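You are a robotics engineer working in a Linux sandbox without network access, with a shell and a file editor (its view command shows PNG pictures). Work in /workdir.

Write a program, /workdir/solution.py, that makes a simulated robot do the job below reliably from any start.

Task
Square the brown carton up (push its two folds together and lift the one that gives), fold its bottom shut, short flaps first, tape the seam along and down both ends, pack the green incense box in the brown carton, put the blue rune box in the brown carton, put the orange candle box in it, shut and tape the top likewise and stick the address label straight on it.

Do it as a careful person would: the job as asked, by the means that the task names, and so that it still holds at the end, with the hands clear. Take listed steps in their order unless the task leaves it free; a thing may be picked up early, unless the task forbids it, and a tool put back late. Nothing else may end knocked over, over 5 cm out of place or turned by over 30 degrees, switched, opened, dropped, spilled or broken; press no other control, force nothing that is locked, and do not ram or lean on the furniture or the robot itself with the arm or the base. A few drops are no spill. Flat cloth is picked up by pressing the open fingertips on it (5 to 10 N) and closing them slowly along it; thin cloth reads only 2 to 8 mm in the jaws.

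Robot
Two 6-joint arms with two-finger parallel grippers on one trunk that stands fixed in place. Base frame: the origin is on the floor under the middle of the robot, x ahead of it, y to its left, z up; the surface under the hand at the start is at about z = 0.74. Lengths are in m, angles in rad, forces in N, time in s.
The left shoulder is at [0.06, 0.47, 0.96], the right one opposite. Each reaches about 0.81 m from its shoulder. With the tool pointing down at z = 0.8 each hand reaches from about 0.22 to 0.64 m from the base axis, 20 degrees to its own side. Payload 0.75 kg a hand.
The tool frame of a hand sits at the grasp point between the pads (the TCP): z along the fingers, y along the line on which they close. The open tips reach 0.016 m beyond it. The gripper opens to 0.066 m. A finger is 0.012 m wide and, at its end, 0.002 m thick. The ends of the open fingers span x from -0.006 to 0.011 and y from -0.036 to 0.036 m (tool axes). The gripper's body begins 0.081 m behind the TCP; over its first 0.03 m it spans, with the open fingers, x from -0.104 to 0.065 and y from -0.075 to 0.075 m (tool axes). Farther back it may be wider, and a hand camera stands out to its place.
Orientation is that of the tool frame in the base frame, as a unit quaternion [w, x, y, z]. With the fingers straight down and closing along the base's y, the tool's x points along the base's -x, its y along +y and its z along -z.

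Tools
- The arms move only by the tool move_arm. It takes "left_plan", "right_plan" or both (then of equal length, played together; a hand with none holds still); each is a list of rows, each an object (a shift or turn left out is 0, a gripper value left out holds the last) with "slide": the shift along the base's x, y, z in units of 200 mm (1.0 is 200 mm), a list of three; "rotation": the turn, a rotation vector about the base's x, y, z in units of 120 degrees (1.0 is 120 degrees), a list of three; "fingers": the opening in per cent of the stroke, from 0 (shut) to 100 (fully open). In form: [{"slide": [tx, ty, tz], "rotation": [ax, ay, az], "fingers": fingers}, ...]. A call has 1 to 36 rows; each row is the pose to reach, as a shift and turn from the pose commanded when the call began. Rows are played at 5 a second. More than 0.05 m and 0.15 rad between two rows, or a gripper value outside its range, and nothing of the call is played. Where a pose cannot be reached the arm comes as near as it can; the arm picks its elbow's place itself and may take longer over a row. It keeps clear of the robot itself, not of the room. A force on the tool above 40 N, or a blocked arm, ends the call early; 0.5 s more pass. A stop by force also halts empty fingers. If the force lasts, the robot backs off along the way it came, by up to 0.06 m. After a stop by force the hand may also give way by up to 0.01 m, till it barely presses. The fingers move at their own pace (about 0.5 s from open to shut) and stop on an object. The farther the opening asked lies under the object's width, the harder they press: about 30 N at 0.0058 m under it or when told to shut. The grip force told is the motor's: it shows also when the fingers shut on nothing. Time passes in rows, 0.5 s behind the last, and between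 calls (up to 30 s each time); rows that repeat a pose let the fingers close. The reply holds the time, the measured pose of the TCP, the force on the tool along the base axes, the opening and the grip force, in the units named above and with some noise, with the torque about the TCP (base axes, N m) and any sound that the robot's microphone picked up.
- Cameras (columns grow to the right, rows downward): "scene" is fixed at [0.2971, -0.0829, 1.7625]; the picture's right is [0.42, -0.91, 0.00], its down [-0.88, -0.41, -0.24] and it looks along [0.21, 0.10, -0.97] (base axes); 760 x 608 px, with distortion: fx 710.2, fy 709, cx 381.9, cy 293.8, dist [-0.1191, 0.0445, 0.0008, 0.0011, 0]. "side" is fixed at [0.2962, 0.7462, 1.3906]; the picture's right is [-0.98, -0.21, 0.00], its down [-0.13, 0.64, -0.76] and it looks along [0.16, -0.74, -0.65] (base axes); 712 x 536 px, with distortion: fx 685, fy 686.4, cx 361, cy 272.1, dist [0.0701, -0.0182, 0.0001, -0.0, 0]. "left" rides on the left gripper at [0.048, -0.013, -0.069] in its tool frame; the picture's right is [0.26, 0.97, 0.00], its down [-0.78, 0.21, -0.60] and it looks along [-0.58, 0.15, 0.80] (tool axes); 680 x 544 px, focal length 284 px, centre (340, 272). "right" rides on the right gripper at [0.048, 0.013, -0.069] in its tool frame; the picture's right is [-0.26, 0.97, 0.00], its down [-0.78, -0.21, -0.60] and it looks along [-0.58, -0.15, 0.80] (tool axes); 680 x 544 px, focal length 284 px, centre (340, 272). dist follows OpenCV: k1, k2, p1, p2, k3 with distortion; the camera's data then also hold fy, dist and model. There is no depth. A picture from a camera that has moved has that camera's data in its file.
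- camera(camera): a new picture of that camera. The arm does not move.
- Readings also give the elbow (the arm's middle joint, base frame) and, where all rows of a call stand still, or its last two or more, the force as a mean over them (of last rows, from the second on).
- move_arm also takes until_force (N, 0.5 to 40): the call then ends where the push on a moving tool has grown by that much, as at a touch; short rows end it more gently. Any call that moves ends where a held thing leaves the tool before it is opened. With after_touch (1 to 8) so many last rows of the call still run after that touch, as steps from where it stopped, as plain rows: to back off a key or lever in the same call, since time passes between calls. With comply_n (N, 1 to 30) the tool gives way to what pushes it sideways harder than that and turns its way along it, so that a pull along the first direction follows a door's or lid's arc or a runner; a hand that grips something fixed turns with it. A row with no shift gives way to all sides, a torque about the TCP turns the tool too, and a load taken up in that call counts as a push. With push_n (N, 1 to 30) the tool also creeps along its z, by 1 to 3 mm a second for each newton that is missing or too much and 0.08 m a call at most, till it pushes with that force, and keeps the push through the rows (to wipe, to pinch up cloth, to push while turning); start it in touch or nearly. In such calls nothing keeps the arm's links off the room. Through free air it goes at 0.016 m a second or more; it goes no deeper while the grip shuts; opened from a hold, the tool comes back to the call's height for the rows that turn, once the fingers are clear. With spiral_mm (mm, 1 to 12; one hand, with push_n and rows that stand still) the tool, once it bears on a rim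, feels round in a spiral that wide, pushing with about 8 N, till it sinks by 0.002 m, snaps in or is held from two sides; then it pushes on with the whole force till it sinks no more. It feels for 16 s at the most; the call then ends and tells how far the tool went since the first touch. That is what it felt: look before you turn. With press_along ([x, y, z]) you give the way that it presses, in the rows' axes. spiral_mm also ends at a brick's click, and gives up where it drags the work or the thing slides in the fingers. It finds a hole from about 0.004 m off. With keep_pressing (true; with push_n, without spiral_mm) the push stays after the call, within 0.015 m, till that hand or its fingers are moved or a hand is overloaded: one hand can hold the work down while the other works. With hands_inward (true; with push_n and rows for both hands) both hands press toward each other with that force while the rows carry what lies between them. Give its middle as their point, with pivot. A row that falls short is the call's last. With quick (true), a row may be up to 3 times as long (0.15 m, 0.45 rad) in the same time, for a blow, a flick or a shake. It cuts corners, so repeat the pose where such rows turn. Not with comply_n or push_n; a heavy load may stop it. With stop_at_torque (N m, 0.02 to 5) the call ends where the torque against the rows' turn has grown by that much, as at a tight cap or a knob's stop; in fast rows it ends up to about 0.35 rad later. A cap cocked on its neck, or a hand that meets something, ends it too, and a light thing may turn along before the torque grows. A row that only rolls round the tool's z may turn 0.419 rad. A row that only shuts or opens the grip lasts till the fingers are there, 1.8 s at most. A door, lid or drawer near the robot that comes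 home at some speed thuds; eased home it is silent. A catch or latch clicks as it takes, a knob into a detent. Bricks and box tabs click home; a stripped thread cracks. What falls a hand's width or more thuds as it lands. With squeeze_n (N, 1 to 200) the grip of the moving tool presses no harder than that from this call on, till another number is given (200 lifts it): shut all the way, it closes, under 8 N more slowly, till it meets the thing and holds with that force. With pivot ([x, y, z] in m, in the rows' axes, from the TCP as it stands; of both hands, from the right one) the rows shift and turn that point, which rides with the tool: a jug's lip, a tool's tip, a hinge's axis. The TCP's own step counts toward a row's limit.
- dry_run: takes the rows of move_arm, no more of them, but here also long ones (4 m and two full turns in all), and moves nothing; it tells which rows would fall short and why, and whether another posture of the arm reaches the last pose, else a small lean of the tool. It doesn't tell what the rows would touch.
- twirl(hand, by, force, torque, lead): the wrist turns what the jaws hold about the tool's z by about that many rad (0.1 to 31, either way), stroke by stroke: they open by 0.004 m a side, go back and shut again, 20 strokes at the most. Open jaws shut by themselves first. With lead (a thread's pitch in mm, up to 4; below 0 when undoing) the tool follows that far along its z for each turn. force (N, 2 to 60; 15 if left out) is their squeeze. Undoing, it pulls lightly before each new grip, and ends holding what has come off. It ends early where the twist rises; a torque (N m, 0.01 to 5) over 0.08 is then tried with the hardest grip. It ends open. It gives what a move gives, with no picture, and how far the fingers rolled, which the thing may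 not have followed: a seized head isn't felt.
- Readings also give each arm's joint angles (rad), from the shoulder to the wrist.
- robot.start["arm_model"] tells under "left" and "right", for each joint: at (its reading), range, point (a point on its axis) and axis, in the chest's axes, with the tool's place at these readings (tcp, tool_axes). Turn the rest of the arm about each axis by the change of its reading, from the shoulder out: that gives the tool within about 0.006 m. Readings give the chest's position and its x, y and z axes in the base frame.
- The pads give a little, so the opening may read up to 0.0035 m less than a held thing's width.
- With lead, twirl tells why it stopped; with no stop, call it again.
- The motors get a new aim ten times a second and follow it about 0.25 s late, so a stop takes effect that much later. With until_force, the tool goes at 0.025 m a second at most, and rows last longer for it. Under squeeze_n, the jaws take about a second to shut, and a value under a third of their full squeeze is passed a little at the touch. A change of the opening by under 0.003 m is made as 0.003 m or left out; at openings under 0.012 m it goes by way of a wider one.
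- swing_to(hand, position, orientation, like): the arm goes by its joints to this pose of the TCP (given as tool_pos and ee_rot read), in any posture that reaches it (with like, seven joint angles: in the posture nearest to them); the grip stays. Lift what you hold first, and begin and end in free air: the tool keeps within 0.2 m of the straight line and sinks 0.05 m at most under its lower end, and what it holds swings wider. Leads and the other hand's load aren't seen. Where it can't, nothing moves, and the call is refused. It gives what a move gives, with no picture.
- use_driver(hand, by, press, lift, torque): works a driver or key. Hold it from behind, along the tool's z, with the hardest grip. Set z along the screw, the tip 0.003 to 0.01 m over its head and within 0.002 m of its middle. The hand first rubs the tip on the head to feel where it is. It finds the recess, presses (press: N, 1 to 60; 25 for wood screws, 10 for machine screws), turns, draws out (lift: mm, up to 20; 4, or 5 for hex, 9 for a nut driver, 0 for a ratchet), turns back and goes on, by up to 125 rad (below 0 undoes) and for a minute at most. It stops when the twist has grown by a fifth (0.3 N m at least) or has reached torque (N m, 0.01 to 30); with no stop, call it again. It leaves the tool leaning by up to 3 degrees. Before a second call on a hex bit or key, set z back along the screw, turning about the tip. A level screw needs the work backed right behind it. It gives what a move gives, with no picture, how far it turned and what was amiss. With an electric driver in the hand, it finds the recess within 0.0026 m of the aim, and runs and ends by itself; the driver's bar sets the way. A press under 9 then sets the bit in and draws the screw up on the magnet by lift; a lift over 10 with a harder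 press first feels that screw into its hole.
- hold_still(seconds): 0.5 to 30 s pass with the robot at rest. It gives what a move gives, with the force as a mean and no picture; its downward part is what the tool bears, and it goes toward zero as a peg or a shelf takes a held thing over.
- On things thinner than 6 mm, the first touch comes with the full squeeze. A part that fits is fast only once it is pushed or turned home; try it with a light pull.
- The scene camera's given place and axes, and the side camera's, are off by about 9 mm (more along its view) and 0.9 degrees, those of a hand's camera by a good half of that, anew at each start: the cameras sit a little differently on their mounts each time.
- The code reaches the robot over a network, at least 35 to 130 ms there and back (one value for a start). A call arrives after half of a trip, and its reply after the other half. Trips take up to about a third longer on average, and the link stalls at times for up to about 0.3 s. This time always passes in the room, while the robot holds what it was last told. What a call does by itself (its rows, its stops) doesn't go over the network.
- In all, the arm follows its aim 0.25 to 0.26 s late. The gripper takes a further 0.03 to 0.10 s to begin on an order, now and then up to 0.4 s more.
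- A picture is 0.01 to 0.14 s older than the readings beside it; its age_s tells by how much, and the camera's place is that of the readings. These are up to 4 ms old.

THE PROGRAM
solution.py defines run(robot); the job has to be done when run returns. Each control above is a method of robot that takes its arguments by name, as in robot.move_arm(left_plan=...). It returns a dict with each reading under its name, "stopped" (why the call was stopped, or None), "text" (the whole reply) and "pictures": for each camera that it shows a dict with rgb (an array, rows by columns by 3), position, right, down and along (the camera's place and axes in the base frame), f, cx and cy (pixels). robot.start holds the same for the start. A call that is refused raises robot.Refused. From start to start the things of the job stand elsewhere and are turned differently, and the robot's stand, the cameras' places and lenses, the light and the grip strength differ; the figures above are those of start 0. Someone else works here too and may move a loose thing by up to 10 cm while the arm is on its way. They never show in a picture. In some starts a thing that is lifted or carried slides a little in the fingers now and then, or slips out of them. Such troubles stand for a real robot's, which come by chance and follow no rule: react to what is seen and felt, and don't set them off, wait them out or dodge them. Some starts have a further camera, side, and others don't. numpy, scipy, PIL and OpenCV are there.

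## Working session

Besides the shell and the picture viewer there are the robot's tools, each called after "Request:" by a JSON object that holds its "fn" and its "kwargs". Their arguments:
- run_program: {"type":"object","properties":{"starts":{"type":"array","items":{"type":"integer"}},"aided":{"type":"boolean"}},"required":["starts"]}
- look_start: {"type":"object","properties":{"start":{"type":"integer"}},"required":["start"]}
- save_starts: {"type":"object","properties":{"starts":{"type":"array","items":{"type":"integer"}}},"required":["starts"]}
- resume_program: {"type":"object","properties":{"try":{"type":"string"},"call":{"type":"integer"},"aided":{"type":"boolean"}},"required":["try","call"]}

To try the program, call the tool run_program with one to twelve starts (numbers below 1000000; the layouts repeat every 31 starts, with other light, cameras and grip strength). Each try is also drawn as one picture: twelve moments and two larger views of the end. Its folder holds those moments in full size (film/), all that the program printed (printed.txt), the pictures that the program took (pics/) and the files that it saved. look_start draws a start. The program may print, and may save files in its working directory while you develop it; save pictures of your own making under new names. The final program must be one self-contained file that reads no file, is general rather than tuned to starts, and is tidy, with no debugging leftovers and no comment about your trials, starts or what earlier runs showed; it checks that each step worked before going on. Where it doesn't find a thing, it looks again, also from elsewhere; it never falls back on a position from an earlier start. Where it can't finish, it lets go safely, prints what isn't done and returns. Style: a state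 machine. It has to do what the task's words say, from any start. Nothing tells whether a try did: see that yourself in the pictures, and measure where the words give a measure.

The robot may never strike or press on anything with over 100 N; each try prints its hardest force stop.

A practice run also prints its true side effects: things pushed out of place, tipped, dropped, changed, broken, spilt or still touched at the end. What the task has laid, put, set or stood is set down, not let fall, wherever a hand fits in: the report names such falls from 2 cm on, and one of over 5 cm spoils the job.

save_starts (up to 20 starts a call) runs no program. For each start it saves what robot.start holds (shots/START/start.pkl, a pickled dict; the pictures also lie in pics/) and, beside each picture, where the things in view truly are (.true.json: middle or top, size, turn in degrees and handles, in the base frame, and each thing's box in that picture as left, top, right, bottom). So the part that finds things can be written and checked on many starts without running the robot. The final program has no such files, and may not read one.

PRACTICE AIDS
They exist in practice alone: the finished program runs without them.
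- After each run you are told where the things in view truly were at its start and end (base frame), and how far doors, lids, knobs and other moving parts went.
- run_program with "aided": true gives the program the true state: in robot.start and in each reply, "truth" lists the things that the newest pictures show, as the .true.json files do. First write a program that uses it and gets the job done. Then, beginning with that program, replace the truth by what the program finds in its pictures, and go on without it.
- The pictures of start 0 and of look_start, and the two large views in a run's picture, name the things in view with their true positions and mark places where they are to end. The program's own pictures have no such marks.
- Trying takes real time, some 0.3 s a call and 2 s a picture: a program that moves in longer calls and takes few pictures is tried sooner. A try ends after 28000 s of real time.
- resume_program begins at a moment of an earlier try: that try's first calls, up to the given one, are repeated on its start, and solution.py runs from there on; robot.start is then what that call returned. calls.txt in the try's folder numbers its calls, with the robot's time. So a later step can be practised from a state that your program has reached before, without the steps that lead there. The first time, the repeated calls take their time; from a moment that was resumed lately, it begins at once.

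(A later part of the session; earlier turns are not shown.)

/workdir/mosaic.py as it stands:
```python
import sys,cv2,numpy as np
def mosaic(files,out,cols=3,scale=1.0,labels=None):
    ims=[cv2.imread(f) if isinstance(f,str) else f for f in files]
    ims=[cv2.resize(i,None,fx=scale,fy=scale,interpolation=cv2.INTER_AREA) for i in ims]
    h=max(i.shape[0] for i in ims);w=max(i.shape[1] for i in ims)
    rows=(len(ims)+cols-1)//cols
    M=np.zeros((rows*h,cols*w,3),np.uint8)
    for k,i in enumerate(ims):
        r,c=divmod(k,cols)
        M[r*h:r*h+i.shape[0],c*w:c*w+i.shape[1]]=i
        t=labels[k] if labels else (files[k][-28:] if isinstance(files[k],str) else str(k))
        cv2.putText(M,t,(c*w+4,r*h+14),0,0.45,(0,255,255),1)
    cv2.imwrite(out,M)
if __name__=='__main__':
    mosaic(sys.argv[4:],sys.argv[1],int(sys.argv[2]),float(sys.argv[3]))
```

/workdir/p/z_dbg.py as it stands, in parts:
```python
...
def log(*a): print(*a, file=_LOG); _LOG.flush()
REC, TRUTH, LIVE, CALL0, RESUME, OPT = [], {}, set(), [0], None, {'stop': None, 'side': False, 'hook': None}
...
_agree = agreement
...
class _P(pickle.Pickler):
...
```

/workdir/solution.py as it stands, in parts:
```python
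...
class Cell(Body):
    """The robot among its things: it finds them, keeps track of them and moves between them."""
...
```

```bash
cd /workdir && cat p/f_cell.py
```

```text
# ------------------------------------------------------------------ the workplace

REST = vec(1.1, -0.45, 2.2, 0, 1.1, 0)
STUDIES = ((-10, 30, 0), (-20, 0, 0), (-50, 0, 0), (-50, 10, 90),           # headings, leans and rolls to calibrate by
           (-50, 30, 0), (-50, 10, -90), (-80, 35, 0), (-90, 0, 0))
SURE = 0.6              # from this agreement on a thing counts as seen


def around(*axes):
    """All combinations of these values; the first of each axis is the one liked best."""
    return list(itertools.product(*axes))


def strays(best, weights):
    """A cost for options that grows with their distance from the best one."""
    return lambda *option: float(np.abs(np.subtract(option, best)) @ weights)


class Cell(Body):
    """The robot among its things: it finds them, keeps track of them and moves between them."""

    def __init__(self, robot):
        super().__init__(robot)
        self.carton, self.gun, self.feeder, self.leaflet = Carton(), make_gun(), make_feeder(), make_leaflet()
        self.boxes, self.label = [Box(name) for name in BOXES], make_label()
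        self.trays = [make_tray("order board", 0.19, 0.26), make_tray("tape gun board", 0.27, 0.34)]
        self.things = []                # those that stand at a known place
        self.edge = 0.2                 # of the table, towards the robot

    # -------------------------------------------------------------- getting about

    @property
    def table(self):
        return Solid((self.edge + 0.5, 0, TABLE - 0.05), (1, 3, 0.1))

    def surroundings(self, *but):
        """What must not be touched, but for the table."""
        room = [Solid((-0.12, 0, 0.73), (0.6, 1.6, 0.2)), Solid((self.edge + 0.7, 0, 1.2), (0.2, 3, 1)),
                Solid((0.5, -0.86, 1.2), (2, 0.2, 1))]
        return room + solids_of([thing for thing in self.things if thing not in but])

    def obstacles(self, *but):
        return [self.table] + self.surroundings(*but)

    def room_for(self, solid, places, *but):
        """How far the edges of a solid, taken to each of these places, stay from the surroundings."""
        points = np.vstack([place @ solid.pose @ solid.edges(0.02)[0] for place in places])
        return min(other.distance(points).min() for other in self.surroundings(*but))

    def travel(self, arm, posture, opening=None, detours=([],)):
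        postures = route(arm, posture, self.obstacles(), self.other(arm).balls(), opening, detours)
        self.pass_through(arm, postures, opening)

    def rest(self, *arms):
        for arm in arms or self.arms:
            if not arm.thing and np.abs(arm.goal - REST).max() > 0.01:
                self.travel(arm, REST)

    def room(self, arm, opening=0.0, touching=(), moving=(), other=None):
        """The clearance of postures, where fingertips may meet the table and some things, and others move along."""
        solids, touchable = self.surroundings(*touching, *moving), [self.table] + solids_of(touching)
        return lambda postures: clearance(arm.balls(postures, opening), solids, touchable, other)

    def plan(self, arm, make, options, cost=None, least=0.002, enough=0.015, bends=(1, -1), **around_it):
        way = best_way(arm, make, options, self.room(arm, **around_it), cost, least, enough, bends)
        if way is None:
            raise NoWay(f"the {arm.hand} arm has no way to do this")
        return way

    def plan_both(self, make, options, cost=None, **around_it):
        """Ways for the two arms that run together; make takes the arm first."""
        found, other = {}, None
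        for arm in self.arms:
            found[arm] = self.plan(arm, partial(make, arm), options, cost, other=other, **around_it)
            other = arm.balls(found[arm].postures, around_it.get("opening", 0.0))
        return found

    def approach(self, ways, opening):
        """Take arms to the starts of their ways."""
        for arm, way in ways.items():
            self.travel(arm, way.postures[0], opening)
        self.settle(*ways)

    def come_to(self, thing, ways, opening):
        """Approach a thing, make sure that it is still there and give each arm's steps for where exactly it is."""
        self.approach(ways, opening)
        self.confirm(thing, *(() if thing is self.carton else ways))
        return {arm: way.anew() for arm, way in ways.items()}

    def withdraw(self, arm):
        """Draw the fingers back from whatever they are at, as far as the arm can follow."""
        here, solids = Step(arm.aim), self.obstacles()
        for back, up in ((0.05, 0.04), (0.06, 0), (0.03, 0.02), (0, 0.05)):
            end = here.backed(back).moved(Z * up)
            postures = arm.ik([step.pose for step in filled([here, end], [6])], np.sign(arm.goal[4]))
            room = clearance(arm.balls(postures), solids, (), self.other(arm).balls())
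            if ease(np.vstack([arm.goal, postures])) > -0.1 and room[-1] >= min(room[0], 0.01):
                return self.follow({arm: [end]}, 0.01)

    # -------------------------------------------------------------- looking

    def glance(self, arm, target, distance, heading, lean, roll=0):
        """A picture from a hand's camera with the target just over the fingers, taken from about these angles."""
        ahead = arm.camera.mount @ (Rx(rad(20)) @ Z * distance)

        def pose(turn, tilt, farther):
            axes = aim((heading + turn) * arm.side, lean + tilt, roll * arm.side)
            return [Step(Pose(target - axes @ ahead, axes)).backed(farther)]

        solids, other = self.obstacles(), self.other(arm).balls()
        way = best_way(arm, pose, around((0, -15, 15, -30, 30), (0, 10, -10, 20, 35), (0, 0.05)),
                       lambda postures: clearance(arm.balls(postures, STROKE), solids, (), other),
                       strays((0, 0, 0), (0.004, 0.006, 2)), least=0.02, enough=0.03)
        if way is None or arm.thing:
            return []
        self.travel(arm, way.postures[0], STROKE)
        return [self.picture(arm.camera)]

    def visit(self, arm, point, distance=0.26):
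        """A picture of a place from the side of the arm's shoulder."""
        towards = point - arm.shoulder
        return self.glance(arm, point, distance, deg(math.atan2(towards[1], towards[0])) * arm.side, 10)

    def arm_for(self, thing):
        return self.left if thing.centre[1] > 0 else self.right

    def track(self, thing, views, spread=ROUGHLY, reaches=(12, 6, 3, 2)):
        """Correct a thing's pose from where it is thought to be; tells how well the pictures then agree."""
        thing.put(thing.ground, spread)
        fit([thing], views, self.things, reaches)
        return agreement(thing, views, self.things)

    def search(self, thing, views, near, reach, yaws=None, refine=None):
        """Look for a thing by its colours within reach of a point; tells how well the best find agrees."""
        yaws = ramp(0, thing.symmetry, rad(8)) if yaws is None else yaws
        finds = []
        beneath = [] if thing is self.carton else self.trays + [self.carton] * (thing in self.boxes)
        others = [other for other in self.things if other not in beneath]
        for score, ground in candidates(thing, views[0], near, reach, yaws, solids_of(others, thing), self.edge):
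            thing.put(ground)
            share = (refine or self.track)(thing, views)
            values = [guess.value.copy() for guess in thing.guesses()[1:]]
            finds.append((share + score, share * (score > 0.1), thing.ground, values))
        _, share, ground, values = max(finds, key=lambda find: find[0])
        thing.put(ground)
        for guess, value in zip(thing.guesses()[1:], values):
            guess.value = value
        return share

    def find(self, thing, view, near=(0.5, 0), reach=0.7, yaws=None):
        """Find a thing in the scene camera's view, else from the hands, and count it among the known ones."""
        found = self.search(thing, [view], near, reach, yaws) > SURE
        for x, y in around((0.5, 0.35, 0.65), (0.4, -0.45, 0.05, -0.65)):
            if not found and max(abs(x - near[0]), abs(y - near[1])) < reach + 0.2:
                views = self.visit(self.left if y > 0 else self.right, vec(x, y, TABLE), 0.36)
                found = bool(views) and self.search(thing, views, (x, y), 0.2, yaws) > SURE
        if not found:
            raise Trouble(f"the {thing.name} is not to be seen")
        if thing not in self.things:
            self.things.append(thing)

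    def seat(self, thing):
        """Let a thing that has got to a new place rest on the table, unless a board may be under it."""
        foot = vec(*thing.centre[:2], TABLE)
        if thing is not self.feeder and all(tray in self.things and tray.solids()[0].distance(foot) > 0.001
                                            for tray in self.trays):
            thing.put(flat_pose(*thing.ground.p[:2], thing.ground.yaw, TABLE - TRAY))

    def spot(self, thing):
        """Make sure where a thing is, from the scene camera and from a hand; gives the views."""
        def is_there(view):
            return thing in self.things and agreement(thing, [view], self.things, reach=5) > SURE

        view = self.picture(self.scene)
        if not is_there(view):
            self.rest()
            view = self.picture(self.scene)
        if not is_there(view):
            self.find(thing, view)
            self.seat(thing)
        views = self.visit(self.arm_for(thing), thing.centre) or [view]
        if self.track(thing, views, CLOSELY, (8, 4, 2)) < SURE * 0.7:
            raise Trouble(f"the {thing.name} is not where it was")
        return views

    def confirm(self, thing, *arms):
        """A last look before touching a thing: follow it by millimetres, but give up if it has been moved.

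        It is taken from these arms' hands, else from the scene camera and both hands.
        """
        cameras = [arm.camera for arm in arms] or [self.scene, self.left.camera, self.right.camera]
        views = [self.picture(camera) for camera in cameras]
        before, centre = thing.ground, thing.centre
        share = self.track(thing, views, CLOSELY, (8, 4, 2))
        here, moved = thing.ground, share < SURE * 0.7 or norm(thing.centre - centre) > 0.012
        if not moved and (arms or share < 0.7):
            evidence = showing(thing, views, self.things)
            elsewhere = self.search(thing, views, centre, 0.11, here.yaw + np.radians(np.r_[-24:25:8]))
            moved = (elsewhere > share + 0.05 and showing(thing, views, self.things) > evidence
                     and norm(thing.centre - centre) > 0.018)
        thing.put(before if moved else here)
        if moved:
            raise Trouble(f"the {thing.name} is not where it was")

    def orient_flat_carton(self, view):
        """Lying flat it has the same outline either way round; the slots between its flaps tell which it is."""
        carton, depths = self.carton, []
        grounds = [carton.ground, carton.ground @ flat_pose(-WIDTH, 0, math.pi)]
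        across = np.array([[(LENGTH / 2 - WIDTH + x, y, TABLE + 0.011) for y in np.r_[-0.115:-0.06:8j, 0.06:0.115:8j]]
                           for x in np.r_[-0.012:0.012:25j]])
        for ground in grounds:
            light = View.sample(view.light, view.project(ground @ across)).mean(1)
            depths.append(light.min() / np.median(light))
        carton.put(grounds[int(np.argmin(depths))])

    def survey(self):
        """Find everything, and learn from many views of it how the arms and cameras are off."""
        self.things = []
        view = self.picture(self.scene)
        self.edge = table_edge(view)
        if self.search(self.leaflet, [view], (self.edge + 0.47, 0), 0.15, np.radians(np.r_[-36:37:6])) > SURE / 2:
            self.things.append(self.leaflet)
        for thing in self.boxes + [self.feeder, self.gun]:
            self.find(thing, view)
        for tray, thing in zip(self.trays, (self.feeder, self.gun)):
            if self.search(tray, [view], thing.centre, 0.13) > SURE / 2:
                self.things.append(tray)
        self.find(self.carton, view, (0.45, 0), 0.25)
        self.orient_flat_carton(view)

        marks, tours = [self.carton, self.feeder] + self.boxes, []
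        for arm in self.arms:
            tour = [v for angles in STUDIES
                    for v in self.glance(arm, self.carton.centre + Y * arm.side * 0.05, 0.29, *angles)]
            tour += [v for thing in marks[1:] + [self.gun] if self.arm_for(thing) is arm
                     for v in self.visit(arm, thing.centre)]
            tours.append(tour)
            self.rest(arm)
        later = self.picture(self.scene)
        for thing in marks + [self.gun]:
            if agreement(thing, [later], self.things) < agreement(thing, [view], self.things) - 0.25:
                raise Trouble(f"the {thing.name} has been moved")
        self.calibrate([view], tours, marks)

    def calibrate(self, views, tours, marks):
        for tour in tours:
            for count, reaches in ((1, (45, 30, 18, 10, 6)), (2, (15, 8)), (4, (15, 8, 5)), (len(tour), (12, 6))):
                fit(marks, views + tour[:count], self.things, reaches, calibrate=True)
            views = views + tour
        fit([thing for thing in self.things if thing not in marks], views, self.things, (30, 15, 6))
        fit(self.things, views, self.things, (8, 4, 2.5, 2), calibrate=True)
        self.edge = table_edge(views[0])
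        if min(np.median([agreement(self.carton, [view], self.things) for view in tour]) for tour in tours) < SURE:
            for guess in {guess for view in views for guess in view.guesses()}:
                guess.value[:] = 0
            raise Trouble("the hands' pictures do not fit together")

    # -------------------------------------------------------------- the carton

    def scan(self, views, index, values, parts):
        """Set one of the carton's angles to the value at which the edges of these parts show best."""
        form = self.carton.form

        def score(value):
            form.value[index] = value
            surprise = abs(value - form.expected[index]) / form.spread[index]
            return showing(self.carton, views, self.things, parts) - 4 * surprise

        form.value[index] = max(values, key=score)

    def read_carton(self, carton, views):
        """Fit the carton's pose and those of its angles that are in doubt."""
        form = carton.form
        form.value = form.expected.copy()
        self.track(carton, views, ROUGHLY, (24, 14, 8))
        for index in np.flatnonzero(form.spread > 5):
            values = np.arange(-96, 131, 4.0) if index else np.arange(2, 111, 4.0)
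            values = values[np.abs(values - form.expected[index]) <= 3 * form.spread[index]]
            self.scan(views, index, values, [3 + index] if index else None)
        return self.track(carton, views, ROUGHLY, (8, 5, 3, 2))

    def look_round(self):
        """Pictures of the carton from above and from both sides."""
        views = [view for arm in self.arms for view in self.glance(arm, self.carton.middle.p + Z * 0.03, 0.38, -75, 38)]
        return [self.picture(self.scene)] + views

    def locate(self, views, **angles):
        """Find the carton in pictures, of its angles these being in doubt; tells how well the pictures then agree."""
        carton = self.carton
        carton.expect(**angles)
        expected, ground = carton.guise, carton.ground
        share = self.read_carton(carton, views)
        if share < 0.72:
            kept = carton.ground, carton.form.value.copy()
            carton.form.value = carton.form.expected.copy()
            carton.put(ground)
            yaws = ground.yaw + np.radians(np.r_[-80:81:8])
            found = self.search(carton, views, carton.centre, 0.16, yaws, self.read_carton)
            if found < share:
                carton.put(kept[0])
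                carton.form.value = kept[1]
            share = max(share, found)
        if share < SURE:
            carton.guise, carton.form.value = expected, carton.form.expected.copy()
        carton.expect()
        return share

    def watch(self, **angles):
        """Look at the carton after working on it."""
        views = self.look_round()
        if self.locate(views, **angles) < SURE:
            raise Trouble("the carton is not as expected")
        return views

    def reread(self, guises):
        """Look at the carton when it may be in any of these guises, or near to one."""
        carton, views, finds = self.carton, self.look_round(), []
        for guise in guises:
            carton.guise = guise
            finds.append((self.locate(views, **carton.doubts()), carton.guise))
        share, carton.guise = max(finds, key=lambda find: find[0])
        if share < SURE:
            raise Trouble("the carton is not to be made out")
        if carton.skew < 10:
            self.orient_flat_carton(views[0])
```

```bash
cd /workdir && cat p/c_sight.py
```

```text
# ------------------------------------------------------------------ sight

# Colours as hue (degrees) with its tolerance and a range of strength, in log ratios against neutral grey.
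COLOURS = {"card": (54, 26, 0.2, 0.75), "tape": (58, 22, 0.62, 2.0), "orange": (57, 18, 0.85, 3.0),
           "red": (8, 22, 0.55, 3.0), "blue": (-112, 35, 0.35, 3.0), "green": (140, 25, 0.62, 3.0)}
PRINTED = ("green", "blue", "orange")        # the boxes have a line of another colour just inside their rims
SHADES = {"white": (1.26, 9), "grey": (0.65, 1.45), "dark": (-1, 0.76)}        # lightness against the table's


def soft(value, width):
    """0 well below zero, 1 well above."""
    return np.clip(0.5 + value / width, 0, 1)


class Camera:
    """A camera, and what is learnt about how it truly sits on its mount."""

    def __init__(self, name, arm=None):
        self.name, self.arm = name, arm
        scale = 0.55 if arm else 1.0
        self.error = Guess(np.zeros(6), vec(0.006, 0.006, 0.01, 0.011, 0.011, 0.011) * scale)
        self.mount = None


class View:
    """One picture, with the arms' readings at its time."""

    def __init__(self, camera, picture, arms):
        self.camera, self.readings = camera, {arm: (arm.read, arm.width) for arm in arms}
        u, _, v = np.linalg.svd(np.column_stack([picture["right"], picture["down"], picture["along"]]))
        self.mount = Pose(picture["position"], u @ v)
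        if camera.arm:
            camera.mount = self.mount = camera.arm.told.fk(camera.arm.read).inv() @ self.mount
        self.focal, self.centre = vec(picture["f"], picture.get("fy", picture["f"])), vec(picture["cx"], picture["cy"])
        self.dist = picture.get("dist", np.zeros(5))
        self.rgb = cv2.GaussianBlur(np.asarray(picture["rgb"], np.float32), (0, 0), 0.6)
        self.size = vec(self.rgb.shape[1], self.rgb.shape[0])
        self.light = self.rgb.max(axis=2) / 255
        tint = -np.diff(np.log(cv2.GaussianBlur(self.rgb, (0, 0), 0.7) + 4), axis=2)
        greyish = (np.abs(tint - (0.05, 0.13)) < (0.11, 0.22)).all(axis=2) & (self.light > 0.3) & (self.light < 0.95)
        plenty = greyish.sum() > 3000
        tint -= np.median(tint[greyish], axis=0) if plenty else np.float32((0.06, 0.12))
        self.light /= np.percentile(self.light[greyish], 40) if plenty else 0.5
        self.strength, self.hue = cv2.cartToPolar(tint[..., 0].copy(), tint[..., 1].copy(), angleInDegrees=True)
        self.masks = {}

    def guesses(self):
        arm = self.camera.arm
        return [self.camera.error] + ([arm.offsets, arm.mounting] if arm else [])

    @property
    def pose(self):
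        arm, pose = self.camera.arm, self.mount @ self.camera.error.pose
        return arm.fk(self.readings[arm][0] + arm.offsets.value) @ pose if arm else pose

    def has(self, colour, pixels):
        """How well these pixels have that colour, from 0 to 1."""
        if colour not in self.masks:
            if colour in COLOURS:
                hue, tolerance, low, high = COLOURS[colour]
                fits = (soft(tolerance - np.abs(wrap(self.hue - hue, 360)), 12) * soft(self.strength - low, 0.12)
                        * soft(high - self.strength, 0.2) * soft(self.light - 0.34, 0.16))
            else:
                low, high = SHADES[colour]
                fits = (soft(self.light - low, 0.14) * soft(high - self.light, 0.14)
                        * soft((0.4 if colour == "dark" else 0.17) - self.strength, 0.1))
            self.masks[colour] = np.uint8(fits * 255)
        return self.sample(self.masks[colour], pixels) / np.float32(255)

    def project(self, points, pose=None):
        """Pixels of points; what is behind the camera or far to its side lands far outside the picture."""
        pose = pose or self.pose
        local = (points - pose.p) @ pose.R
        xy = local[..., :2] / np.maximum(local[..., 2:], 1e-4)
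        x, y, (k1, k2, p1, p2, k3) = xy[..., 0], xy[..., 1], self.dist
        r = np.minimum(x * x + y * y, 1.3 * ((self.size / 2 / self.focal) ** 2).sum())
        gain = 1 + r * (k1 + r * (k2 + r * k3))
        bent = np.stack([x * gain + 2 * p1 * x * y + p2 * (r + 2 * x * x),
                         y * gain + 2 * p2 * x * y + p1 * (r + 2 * y * y)], -1)
        return np.clip(bent * self.focal + self.centre, -1e4, 1e4)

    def shows(self, points, pose=None):
        """Which points are in the picture and not hidden by the arms."""
        pose = pose or self.pose
        pixels = self.project(points, pose)
        free = ((pixels > 4) & (pixels < self.size - 5)).all(-1)
        rays, reach = unit(points - pose.p), np.linalg.norm(points - pose.p, axis=-1)
        for arm, (read, width) in self.readings.items():
            middles, radii = arm.cover((read + arm.offsets.value)[None], width)
            own = arm is self.camera.arm
            middles = middles[0] - (self.pose @ self.camera.error.pose.inv() if own else pose).p
            room = (middles ** 2).sum(1) - (radii + (0.002 if own else 0.006)) ** 2
            along = rays[free] @ middles[room > 2e-4].T
            free[free] = ((along < np.sqrt(room[room > 2e-4])) | (along > reach[free][:, None])).all(1)
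        return free

    @staticmethod
    def sample(image, pixels):
        return cv2.remap(image, pixels.astype(np.float32), None, cv2.INTER_LINEAR, borderMode=cv2.BORDER_REPLICATE)


class Outline:
    """Points on the edges of a thing that should show in a view, and where the picture has them."""

    def __init__(self, view, thing, others=(), parts=None, step=0.008):
        self.view, self.thing = view, thing
        solids, pose = thing.solids(), view.pose
        parts = [i for i, solid in enumerate(solids) if solid.colour] if parts is None else parts
        edges = [solids[i].edges(step) for i in parts]
        self.part = np.repeat(parts, [len(points) for points, _ in edges])
        self.local = np.vstack([points for points, _ in edges])
        along = np.vstack([directions @ solids[i].pose.R.T for i, (_, directions) in zip(parts, edges)])
        points = self.points(solids)
        solids = solids + list(others)

        def cast(targets):
            hits = [solid.hit(pose.p, unit(targets - pose.p)) for solid in solids]
            first, index = np.argmin([depth for depth, _ in hits], axis=0), np.arange(len(targets))
            return (np.array([depth for depth, _ in hits])[first, index], np.array([n for _, n in hits])[first, index],
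                    first)

        reach = np.linalg.norm(points - pose.p, axis=1)
        seen = view.shows(points, pose) & (cast(points)[0] > reach - 0.0015)
        self.keep(seen)
        points, along, reach = points[seen], along[seen], reach[seen]
        aside = unit(np.cross(points - pose.p, along)) * (reach * 1.2 / view.focal[0])[:, None]
        (depth_a, normal_a, solid_a), (depth_b, normal_b, solid_b) = cast(points + aside), cast(points - aside)
        colours, own = np.array([str(solid.colour) for solid in solids]), len(solids) - len(others)
        mine_a, mine_b = [np.isfinite(depth) & (first < own) & (colours[first] == colours[self.part])
                          for depth, first in ((depth_a, solid_a), (depth_b, solid_b))]
        step_in_depth = np.abs(np.minimum(depth_a, 9) - np.minimum(depth_b, 9)) > 0.012
        real = (mine_a != mine_b) | (mine_a & (step_in_depth | (np.abs((normal_a * normal_b).sum(1)) < 0.9)))
        self.keep(real)
        self.pixels, self.rim = view.project(points[real], pose), (mine_a != mine_b)[real]
        tangent = unit(view.project(points[real] + along[real] * 0.001, pose) - self.pixels)
        self.normal = tangent[:, ::-1] * (1, -1)
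        outward = view.project((points + aside * np.where(mine_a, -1, 1)[:, None])[real], pose) - self.pixels
        self.normal *= np.sign((self.normal * outward).sum(1))[:, None]
        self.colour, self.zoom = colours[self.part], np.maximum(1, view.focal[0] / 950 / reach[real])
        self.offset = self.clarity = np.zeros(len(self.pixels))

    def keep(self, which):
        self.part, self.local = self.part[which], self.local[which]

    def points(self, solids):
        R, p = np.array([solid.pose.R for solid in solids]), np.array([solid.pose.p for solid in solids])
        return (R[self.part] @ self.local[..., None])[..., 0] + p[self.part]

    def match(self, reach):
        """Look across each edge for a step that has the thing's colour on its inner side.

        The reach either way is in pixels or, where the edge is near the camera, in millimetres.
        """
        if not len(self.pixels):
            return self
        reach = reach * self.zoom[:, None]
        steps = np.arange(-math.ceil(reach.max()) - 3, math.ceil(reach.max()) + 4)
        line = self.pixels[:, None] + self.normal[:, None] * steps[:, None]
        side = (self.normal[:, ::-1] * (1, -1))[:, None]
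        profile = sum(View.sample(self.view.rgb, line + side * shift) for shift in (-1.5, 0, 1.5)) / 3
        change = profile[:, 2:] - profile[:, :-2]
        grey = change.mean(axis=2, keepdims=True)
        edge = np.sqrt(grey[..., 0] ** 2 + 2.5 * ((change - grey) ** 2).sum(axis=2))
        member, deeper = np.zeros((2,) + line.shape[:2])
        for colour in set(self.colour):
            which = self.colour == colour
            member[which] = self.view.has(colour, line[which])
            if colour in PRINTED:
                deeper[which] = self.view.has(colour, line[which] - 3 * self.normal[which, None])
        inner, outer, here = np.maximum(member, 0.6 * deeper)[:, :-6], member[:, 6:], edge[:, 2:-2]
        gate = np.where(self.rim[:, None], (0.1 + 0.9 * inner) * (1 - 0.7 * outer),
                        0.1 + 0.5 * np.maximum(inner, outer))
        peak = (here >= edge[:, 1:-3]) & (here >= edge[:, 3:-1])
        near = np.exp(-0.5 * (steps[3:-3] / reach) ** 2) * (abs(steps[3:-3]) < reach + 1)
        merit = peak * gate * here / (here + 10) * near
        best, index = merit.argmax(1), np.arange(len(merit))
        before, top, after = (edge[index, best + k] for k in (1, 2, 3))
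        self.offset = steps[3:-3][best] + np.clip(0.5 * (after - before) / (2 * top - before - after + 1e-6), -0.5, 0.5)
        self.offset, self.clarity = self.offset / self.zoom, soft(merit[index, best] - 0.14, 0.14)
        return self

    def misses(self, points):
        return ((self.view.project(points) - self.pixels) * self.normal).sum(1) / self.zoom - self.offset


def solids_of(things, but=None):
    return [solid for thing in things if thing is not but for solid in thing.solids()]


def fit(sought, views, things, reaches, calibrate=False):
    """Adjust the sought things till their edges lie on those in the pictures, looking ever less far for these.

    The other things may hide parts of them. To calibrate is to adjust the arms and cameras along with them.
    """
    guesses = dict.fromkeys(guess for owner in sought + (views if calibrate else []) for guess in owner.guesses())
    sightings = list(itertools.product(views, sought))
    free = [(guess, i) for guess in guesses for i in np.flatnonzero(guess.spread)]
    spread = np.array([guess.spread[i] for guess, i in free])
    for reach in reaches:
        others = {thing: solids_of(things, thing) for thing in sought}
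        outlines = [Outline(view, thing, others[thing]).match(reach) for view, thing in sightings]
        outlines = [outline for outline in outlines if len(outline.pixels) > 5]
        sightings = [(outline.view, outline.thing) for outline in outlines]
        if not outlines:
            return
        trust = np.concatenate([o.clarity * (o.rim | (reach <= 6)) / (1 + len(o.pixels) / 60) for o in outlines])

        points = [outline.points(outline.thing.solids()) for outline in outlines]
        errors, columns = [outline.misses(p) for outline, p in zip(outlines, points)], []
        for guess, i in free:
            guess.value[i] += guess.spread[i] * 1e-3
            moved = {thing: thing.solids() for thing in {o.thing for o in outlines} if guess in thing.guesses()}
            columns.append(np.concatenate([o.misses(o.points(moved[o.thing])) if o.thing in moved else
                                           o.misses(p) if guess in o.view.guesses() else error
                                           for o, p, error in zip(outlines, points, errors)]))
            guess.value[i] -= guess.spread[i] * 1e-3
        error, move = np.concatenate(errors), np.zeros(len(free))
        J = (np.array(columns) - error).T * 1e3
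        stray = np.array([guess.value[i] - guess.expected[i] for guess, i in free]) / spread
        for scale in np.geomspace(reach, max(0.7, reach / 5), 6):
            weight = trust / (1 + ((error + J @ move) / scale) ** 2) ** 2 / max(1.0, reach / 3) ** 2
            move = -np.linalg.solve(J.T @ (J * weight[:, None]) + np.eye(len(free)), J.T @ (weight * error) + stray)
        for (guess, i), change in zip(free, move * spread):
            guess.value[i] += change


def agreement(thing, views, things, parts=None, reach=3):
    """The share of a thing's rim, as it should show in these views, that the pictures bear out."""
    outlines = [Outline(view, thing, solids_of(things, thing), parts).match(reach) for view in views]
    borne_out = sum((outline.clarity * outline.rim * (np.abs(outline.offset) < reach)).sum() for outline in outlines)
    return borne_out / max(sum(outline.rim.sum() for outline in outlines), 20)


def showing(thing, views, things, parts=None):
    """A score for comparing guesses: it grows with each edge point that is found and falls with each that is not."""
    outlines = [Outline(view, thing, solids_of(things, thing), parts).match(5) for view in views]
    return sum(((o.clarity * np.exp(-(o.offset / 6) ** 2) - 0.35) * (0.6 + 0.4 * o.rim)).sum() for o in outlines)


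def from_above(view, middle, half, z, cell):
    """The points of a level square, rows along x and columns along y, and their pixels."""
    ticks = np.arange(-round(half / cell), round(half / cell) + 1) * cell
    points = np.stack(np.broadcast_arrays(middle[0] + ticks[:, None], middle[1] + ticks, z), -1)
    return points, view.project(points)


def table_edge(view, cell=0.005):
    """How far ahead of the robot the grey of the table begins."""
    points, pixels = from_above(view, (0.3, 0), 0.6, TABLE, cell)
    grey, shown = view.has("grey", pixels), view.shows(points)
    rise = ((grey[4:] - grey[:-4]) * shown[4:] * shown[:-4]).sum(1)
    ahead = points[2:-2, 0, 0]
    return ahead[np.argmax(np.convolve(rise, np.ones(3), "same") * (ahead > 0.17) * (ahead < 0.43))]


def candidates(thing, view, around, reach, yaws, others, edge, count=3, cell=0.004):
    """Ground poses within reach of a point at which the thing's colours best cover those of the picture.

    What other solids cover, or lies off the table's edge, counts neither way.
    """
    solids = [solid.placed(thing.rest) for solid in thing.shape() if solid.colour]
    corners = [solid.corners() for solid in solids]
    pivot = np.vstack(corners).mean(0) * (1, 1, 0)
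    level, eye = np.vstack(corners)[:, 2].mean(), view.pose.p
    size = max(np.linalg.norm((points - pivot)[:, :2], axis=1).max() for points in corners) * 1.4 + 0.03
    points, pixels = from_above(view, around, reach + size, level, cell)
    free = np.ones(view.light.shape, np.uint8)
    for solid in others:
        cv2.fillConvexPoly(free, cv2.convexHull(np.int32(view.project(solid.corners()))), 0)
    on_table = points[..., 0] + (points[..., 0] - eye[0]) * (level - TABLE) / (eye[2] - level) > edge
    shown = view.shows(points) * on_table * View.sample(free, pixels)
    side, colours = 2 * round(size / cell) + 1, [solid.colour for solid in solids]
    maps = {colour: (shown * (2 * view.has(colour, pixels) - 1)).astype(np.float32) for colour in colours}
    scores = []
    for yaw in yaws:
        stamp = np.zeros((side, side), np.uint8)
        for k in np.argsort([points[:, 2].max() for points in corners]):
            placed = (corners[k] - pivot) @ Rz(yaw).T + (around[0], around[1], 0)
            cast = eye + (placed - eye) * ((level - eye[2]) / (placed[:, 2:] - eye[2]))
            hull = cv2.convexHull(np.int32(((cast[:, :2] - around[:2]) / cell + side // 2)[:, ::-1] * 8))
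            cv2.fillConvexPoly(stamp, hull, list(maps).index(colours[k]) + 1, shift=3)
        ring = (cv2.dilate(stamp, np.ones((7, 7), np.uint8)) > 0) & (stamp == 0)
        score = 0
        for k, image in enumerate(maps.values()):
            inside = stamp == k + 1
            kernel = (inside - 0.5 * ring * inside.sum() / ring.sum()) / np.count_nonzero(stamp)
            score = score + cv2.matchTemplate(image, kernel.astype(np.float32), cv2.TM_CCORR) / 1.5
        scores.append(score)
    scores, found = np.array(scores), []
    offsets = (np.arange(scores.shape[1]) - scores.shape[1] // 2) * cell
    for _ in range(count):
        k, i, j = np.unravel_index(scores.argmax(), scores.shape)
        ground = flat_pose(around[0] + offsets[i], around[1] + offsets[j], yaws[k]) @ Pose(-pivot)
        found.append((float(scores[k, i, j]), ground))
        alike = np.abs(wrap(np.asarray(yaws) - yaws[k], thing.symmetry)) < 0.4
        scores[alike, max(0, i - 8):i + 9, max(0, j - 8):j + 9] = -9
    return found
```

```bash
cd /workdir && cat p/z_dbg.py; ls; ls v; cat runs/133_start334/pics/009_left.json; ls runs/133_start334
```

```text
# ---- debugging aids (development builds only)
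import base64, io, pickle, time, traceback, zlib
np.set_printoptions(precision=4, suppress=True, linewidth=170)
_LOG = open('log.txt', 'w')
def log(*a): print(*a, file=_LOG); _LOG.flush()
REC, TRUTH, LIVE, CALL0, RESUME, OPT = [], {}, set(), [0], None, {'stop': None, 'side': False, 'hook': None}
def ncall(): return CALL0[0] + len(REC)
def _see(r):
    if 'truth' in r:
        LIVE.clear()
        for t in r['truth']: TRUTH[t['name']] = t; LIVE.add(t['name']); SEEN[t['name']] = ncall()
SEEN = {}
_call = Body.call
def _dcall(self, name, **kw):
    try: r = _call(self, name, **kw)
    except Trouble as e: REC.append((name, None, {})); log('  #%d' % ncall(), e); raise
    REC.append((name, kw.get('camera'), {k: v for k, v in r.items() if k not in ('pictures', 'text')}))
    _see(r)
    if r.get('stopped'): log('  #%d STOP' % ncall(), r['stopped'][:150])
    for k in r:
        if ('reach' in k or 'hear' in k) and r[k] and str(r[k]).replace('rip', '').replace('snap', '').strip(', '): log('  #%d' % ncall(), k, r[k])
    return r
Body.call = _dcall
def tground(t, turn=0): return flat_pose(t['centre'][0], t['centre'][1], rad(t['yaw'] + turn))
def mm(v): return '(' + ','.join('%.0f' % (x * 1e3) for x in v) + ')'
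def true_carton(since=0):
    T = {n: t for n, t in TRUTH.items() if n.startswith('brown carton') and 'inside' not in n}; W = ['left', 'right', 'front', 'back']
    live = [n for n in T if SEEN[n] >= ncall() - since or n in LIVE]
    if len(live) < 3: return None
    walls = sorted([n for n in T if n.endswith('wall')], key=lambda n: -SEEN[n])
    th = 90 if not walls else 180 - T[walls[0]]['now'] if 'back' in walls[0] else T[walls[0]]['now']
    c, pts, fl = Carton(), {}, {}
    for end, s in (('bottom', 1), ('top', -1)):
        fl[end] = [T.get(f'brown carton {w} {end} flap', {'now': 0})['now'] for w in W]; c.form.value[:] = [th] + fl[end]; S = c.shape()
        for i, w in enumerate(W):
            pts['brown carton' if w == 'front' else f'brown carton {w} wall'] = S[i].pose.p; pts[f'brown carton {w} {end} flap'] = S[4 + i].pose.p * (1, 1, s)
    a, d = np.array([pts[n] for n in live]), np.array([T[n]['centre'] for n in live])
    R = Rotation.align_vectors(d - d.mean(0), a - a.mean(0))[0].as_matrix()
    return Pose(d.mean(0) - R @ a.mean(0), R) @ Pose(-X * WIDTH / 2 * math.cos(rad(th))), th, fl
def report(j, since=3):
    c = j.carton; s = f"M {mm(c.middle.p)} h{deg(c.ground.yaw):.0f} " + ' '.join('%.0f' % v for v in c.form.value); t = true_carton(since)
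    if t:
        P, th, fl = t; tilt = deg(math.acos(min(1, np.abs(P.R[2]).max()))); f = fl['top' if c.bottom_shut else 'bottom']; o = fl['bottom' if c.bottom_shut else 'top']
        if c.bottom_shut: f = [f[0], f[1], f[3], f[2]]
        s += f" | T d{mm(c.middle.p - P.p)} dh{deg(wrap(c.ground.yaw - P.yaw)):.1f} tilt{tilt:.0f} {th:.0f} " + ' '.join('%.0f' % v for v in f) + ' / ' + ' '.join('%.0f' % v for v in o)
    return s
def st(a): return f"{a.hand[0]} tip{mm(a.pose @ TIP)} err{mm(a.pose @ TIP - a.aim @ TIP)} w{a.width * 1e3:.1f}"
def _wrap(cls, name, after):
    f = getattr(cls, name)
    def g(self, *a, **k):
        r = f(self, *a, **k); after(self, r, *a, **k); return r
    setattr(cls, name, g)
SHARES = []
_wrap(Cell, 'track', lambda j, r, th, *a, **k: SHARES.append(r))
_wrap(Cell, 'confirm', lambda j, r, th, *a: NOTES.append('cf%.2f' % SHARES[-1]))
_wrap(Cell, 'watch', lambda j, r, **k: NOTES.append('w%.2f' % SHARES[-1]))
_wrap(Body, 'feel', lambda j, r, *a: NOTES.append('feel' + mm(r.values())))
_agree = agreement
def agreement(*a, **k):
    r = _agree(*a, **k); AG[:] = [r]; return r
AG = [0]
def gun_error(j):
    t, c = TRUTH.get('red tape gun'), true_carton(3)
    if j.right.thing is not j.gun or 'red tape gun' not in LIVE or not c: return ''
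    M = j.carton.middle.inv() @ j.right.pose @ j.right.grasp; P = c[0].inv()
    if j.carton.bottom_shut: P = Pose(R=Rx(math.pi)) @ P
    dc, dh = M @ vec(-0.141, 0.05, 0) - P @ vec(*t['centre']), M @ vec(-0.235, 0.032, 0) - P @ vec(*t['handles'][0]); return mm(dc + (dc - dh) * 1.5)
_wrap(TapeWork, 'regrasp', lambda j, r, a, *k: NOTES.append('rg%.2f/%.0f' % (AG[0], deg(lg(a.grasp.R @ Rx(math.pi))[1])) + gun_error(j)))
_wrap(TapeWork, 'tape_shows', lambda j, r, *a: NOTES.append(''.join('?' if x != x else '#' if x > TAPE_SHOWS else '.' for x in r) + '%.2f' % np.nanmin(np.r_[r, 9])))
_wrap(TapeWork, 'tape', lambda j, r, *a: NOTES.append('OK' if r else 'FLAWED'))
NOTES = []
def rel(j, name, pose):
    t, c = TRUTH.get(name), true_carton(3)
    if not t or not c or name not in LIVE: return name[:5] + '?'
    P = c[0] @ Pose(R=Rx(math.pi)); return f"{name[:5]}{mm(P.inv() @ vec(*t['centre']))}{wrap(t['yaw'] - deg(P.yaw), 90):.0f}"
_wrap(PackWork, 'stow', lambda j, r, a: NOTES.append('tr%.2f ' % SHARES[-1] + ' '.join(rel(j, b.name, None) for b in list(j.carton.contents)[-1:])))
_wrap(PackWork, 'label_is_on', lambda j, r: NOTES.append(f"{r} tr{SHARES[-1]:.2f} " + rel(j, 'address label', None) + ' M%.1f' % deg(wrap(j.label.pose.yaw - j.carton.ground.yaw, math.pi))))
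_wrap(PackWork, 'stick', lambda j, r: NOTES.append(f"tr{SHARES[-1]:.2f} {j.label_hold}"))
_wrap(TapeWork, 'take', lambda j, r, a, *k: NOTES.append('w%.1f' % (a.width * 1e3)))
_wrap(TapeWork, 'put_gun_back', lambda j, r: NOTES.append('tr%.2f' % SHARES[-1]))
class _P(pickle.Pickler):
    def persistent_id(s, o):
        if o is s.robot: return 'robot'
        if isinstance(o, type) and globals().get(o.__name__) is o and o.__module__ == Pose.__module__: return o.__name__
class _U(pickle.Unpickler):
    def persistent_load(s, n): return s.robot if n == 'robot' else globals()[n]
def checkpoint(j, name):
    with open('ck_%04d_%s.pkl' % (ncall(), name), 'wb') as f: p = _P(f, 4); p.robot = j.robot; p.dump((ncall(), {k: v for k, v in j.__dict__.items() if not callable(v)}, TRUTH, SEEN))
_do = Job.do
class Halt(BaseException): pass
def _ddo(self, state):
    if OPT['stop'] and OPT['stop'](self, state): checkpoint(self, state.name); raise Halt
    checkpoint(self, state.name); n = ncall(); NOTES.clear()
    try: _do(self, state)
    except Trouble as e:
        tb = traceback.extract_tb(e.__traceback__); log(f'{n} {state.name} TROUBLE #{ncall()} {e}', [f.name for f in tb[1:] if f.name not in ('g', 'do', '<lambda>')][-3:], *NOTES, 'last%.2f' % (SHARES or [0])[-1], report(self)); raise
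    log(f'{n} {state.name}', *NOTES, report(self))
Job.do = _ddo
def side(j):
    try: j.call('camera', camera='side')
    except Trouble: j.call('camera', camera='scene')
def restore(robot):
    u = _U(io.BytesIO(zlib.decompress(base64.b64decode(RESUME)))); u.robot = robot; n, d, T, S = u.load(); CALL0[0] = n; TRUTH.update(T); SEEN.update(S)
    class Blank:
        start = None
    j = Job.__new__(Job); keep = Body.__init__; Body.__init__ = lambda s, r: None; Job.__init__(j, robot); Body.__init__ = keep; j.__dict__.update(d)
    for old, new in zip([j.gun, j.feeder, j.leaflet] + j.boxes, [make_gun(), make_feeder(), make_leaflet()] + []): old.parts = new.parts
    return j
def run(robot):
    _see(robot.start); j = restore(robot) if RESUME else Job(robot)
    try: (OPT['hook'] or Job.run)(j)
    except Halt: pass
    except Exception: log(traceback.format_exc())
    finally: checkpoint(j, 'END'); pickle.dump(({k: v for k, v in robot.start.items() if k not in ('pictures', 'text')}, REC), open('rec.pkl', 'wb')); log('calls', ncall(), 'cpu %.0f' % time.process_time())
__pycache__
al.py
an1.py
an10.py
an11.py
an12.py
an2.py
an3.py
an4.py
an5.py
an6.py
an7.py
an8.py
an9.py
br.sh
ck.py
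core.py
crop.py
e1.py
ed.py
ex
fin.sh
fl.sh
last.sh
lib.py
mk.sh
mosaic.py
off.py
old
p
par.sh
pics
rd.py
res.sh
runs
sent.py
shots
show.sh
sl.sh
sm.sh
solution.py
src
start0
t1.py
t10.py
t11.py
t12.py
t13.py
t14.py
t15.py
t16.py
t17.py
t18.py
t19.py
t2.py
t20.py
t21.py
t22.py
t23.py
t24.py
t25.py
t26.py
t27.py
t28.py
t29.py
t3.py
t30.py
t31.py
t32.py
t33.py
t4.py
t40.py
t41.py
t42.py
t43.py
t44.py
t45.py
t46.py
t47.py
t48.py
t5.py
t50.py
t51.py
t52.py
t53.py
t54.py
t55.py
t56.py
t57.py
t58.py
t59.py
t6.py
t60.py
t61.py
t62.py
t63.py
t64.py
t65.py
t66.py
t67.py
t68.py
t69.py
t7.py
t70.py
t71.py
t72.py
t73.py
t74.py
t75.py
t76.py
t8.py
t8b.py
t9.py
un.py
v
wrapl.py
007_start37_cams.pkl
007_start6_cams.pkl
008_start0_cams.pkl
008_start16_cams.pkl
008_start20_cams.pkl
a.png
dr.py
e.py
fine.py
fs.py
ft.py
lay.png
lay0.pkl
lay1.pkl
lay10.pkl
lay11.pkl
lay12.pkl
lay13.pkl
lay14.pkl
lay15.pkl
lay16.pkl
lay17.pkl
lay18.pkl
lay19.pkl
lay2.pkl
lay20.pkl
lay21.pkl
lay22.pkl
lay23.pkl
lay24.pkl
lay25.pkl
lay26.pkl
lay27.pkl
lay28.pkl
lay29.pkl
lay3.pkl
lay30.pkl
lay4.pkl
lay5.pkl
lay6.pkl
lay7.pkl
lay8.pkl
lay9.pkl
lf.py
m.png
m1.png
m2.png
o.png
o.py
o1.txt
o2.txt
one.py
res.py
s2.py
sf.py
sw.py
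t3.py
tt.py
tx.py
ty.py
x.py
x1.py
z.png
{"position": [0.3381, 0.3991, 1.0632], "right": [-0.1016, 0.9941, -0.0394], "down": [0.6832, 0.0986, 0.7235], "along": [0.723, 0.0467, -0.6892], "f": 283.6, "cx": 340.0, "cy": 272.0, "age_s": 0.028}calls.txt
film
film.png
pics
printed.txt
solution.py
```

```bash
cd /workdir && cat mk.sh fin.sh v/s2.py v/x.py ck.py; cp solution.py old/solution_133.py; rm -rf old/p_133; cp -r p old/p_133
cat > v/cal.py <<'E'
def _keep(self, views, tours, marks):
    with open('cal.pkl', 'wb') as f:
        p = _P(f, 4); p.robot = self.robot; p.dump(({k: v for k, v in self.__dict__.items() if not callable(v)}, views, tours, marks, TRUTH))
    _cal(self, views, tours, marks)
_cal = Cell.calibrate
def _c2(self, views, tours, marks):
    try: _keep(self, views, tours, marks)
    finally:
        log('tours', [['%.2f' % _agree(self.carton, [v], self.things) for v in t] for t in tours]); raise Halt
Cell.calibrate = _c2
E
./mk.sh v/cal.py; python3 mosaic.py v/m.png 4 0.5 runs/133_start334/pics/0{09,11,14,16,19,21,24,27}_left.png runs/133_start334/pics/0{38,40,43,45,48,50,53,55}_right.png
```

```text
#!/bin/bash
cat p/[a-y]_*.py p/z_dbg.py "$@" > solution.py; python3 -m py_compile solution.py
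#!/bin/bash
cat p/[a-y]_*.py > solution.py; python3 -m py_compile solution.py; awk 'length>120{print "long", NR}' solution.py; md5sum solution.py; wc -l solution.py
OPT['stop']=lambda j,s: j.visits[State.RECOVER]>4 or s in (State.CREASE,State.TAKE_GUN) or j.visits[s]>4
OPT['stop']=lambda j,s: j.visits[State.RECOVER]>4 or j.visits[s]>{State.TURN:8,State.PICK:7,State.STOW:5,State.TAPE:7,State.INSPECT_TAPE:8}.get(s,4)
"""load a checkpoint offline"""
exec(open('/workdir/core.py').read())
import io,__main__
def load(run,call):
    f=glob.glob(f'/workdir/runs/{run}*/ck_{call:04d}_*.pkl')[0]
    j=Job(Still(shot(6)))
    class U(pickle.Unpickler):
        def persistent_load(s,n): return j.robot if n=='robot' else globals()[n]
    n,d,T,S=U(open(f,'rb')).load(); j.__dict__.update(d); j.T=T; return j
def views_of(j,run,calls):
    """the pictures of these calls as views, with j's calibration"""
    d=glob.glob(f'/workdir/runs/{run}*')[0]; start,rec=pickle.load(open(d+'/rec.pkl','rb')); out=[]
    files=[f for f in sorted(glob.glob(d+'/pics/*.png'),key=lambda f:int(f.split('/')[-1].split('_')[0])) if '/000_' not in f]
    base=min(int(os.path.basename(f)[3:7]) for f in glob.glob(d+'/ck_*.pkl')); n=sum(r[0]=='camera' and bool(r[2]) for r in rec); files=files[len(files)-n:]; k=0
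    if 'left_tool_pos' in start:
        for a in j.arms: a.take(start)
    for i,(name,cam,r) in enumerate(rec[:max(calls)-base]):
        if 'left_tool_pos' in r:
            for a in j.arms: a.take(r)
        if name=='camera' and r:
            if base+i+1 in calls: v=View({'scene':j.scene,'side':Camera('side'),'left':j.left.camera,'right':j.right.camera}[cam],pic(files[k]),j.arms); v.truth={t['name']:t for t in r.get('truth',[])}; v.file=files[k]; out.append(v)
            k+=1
    return out
```

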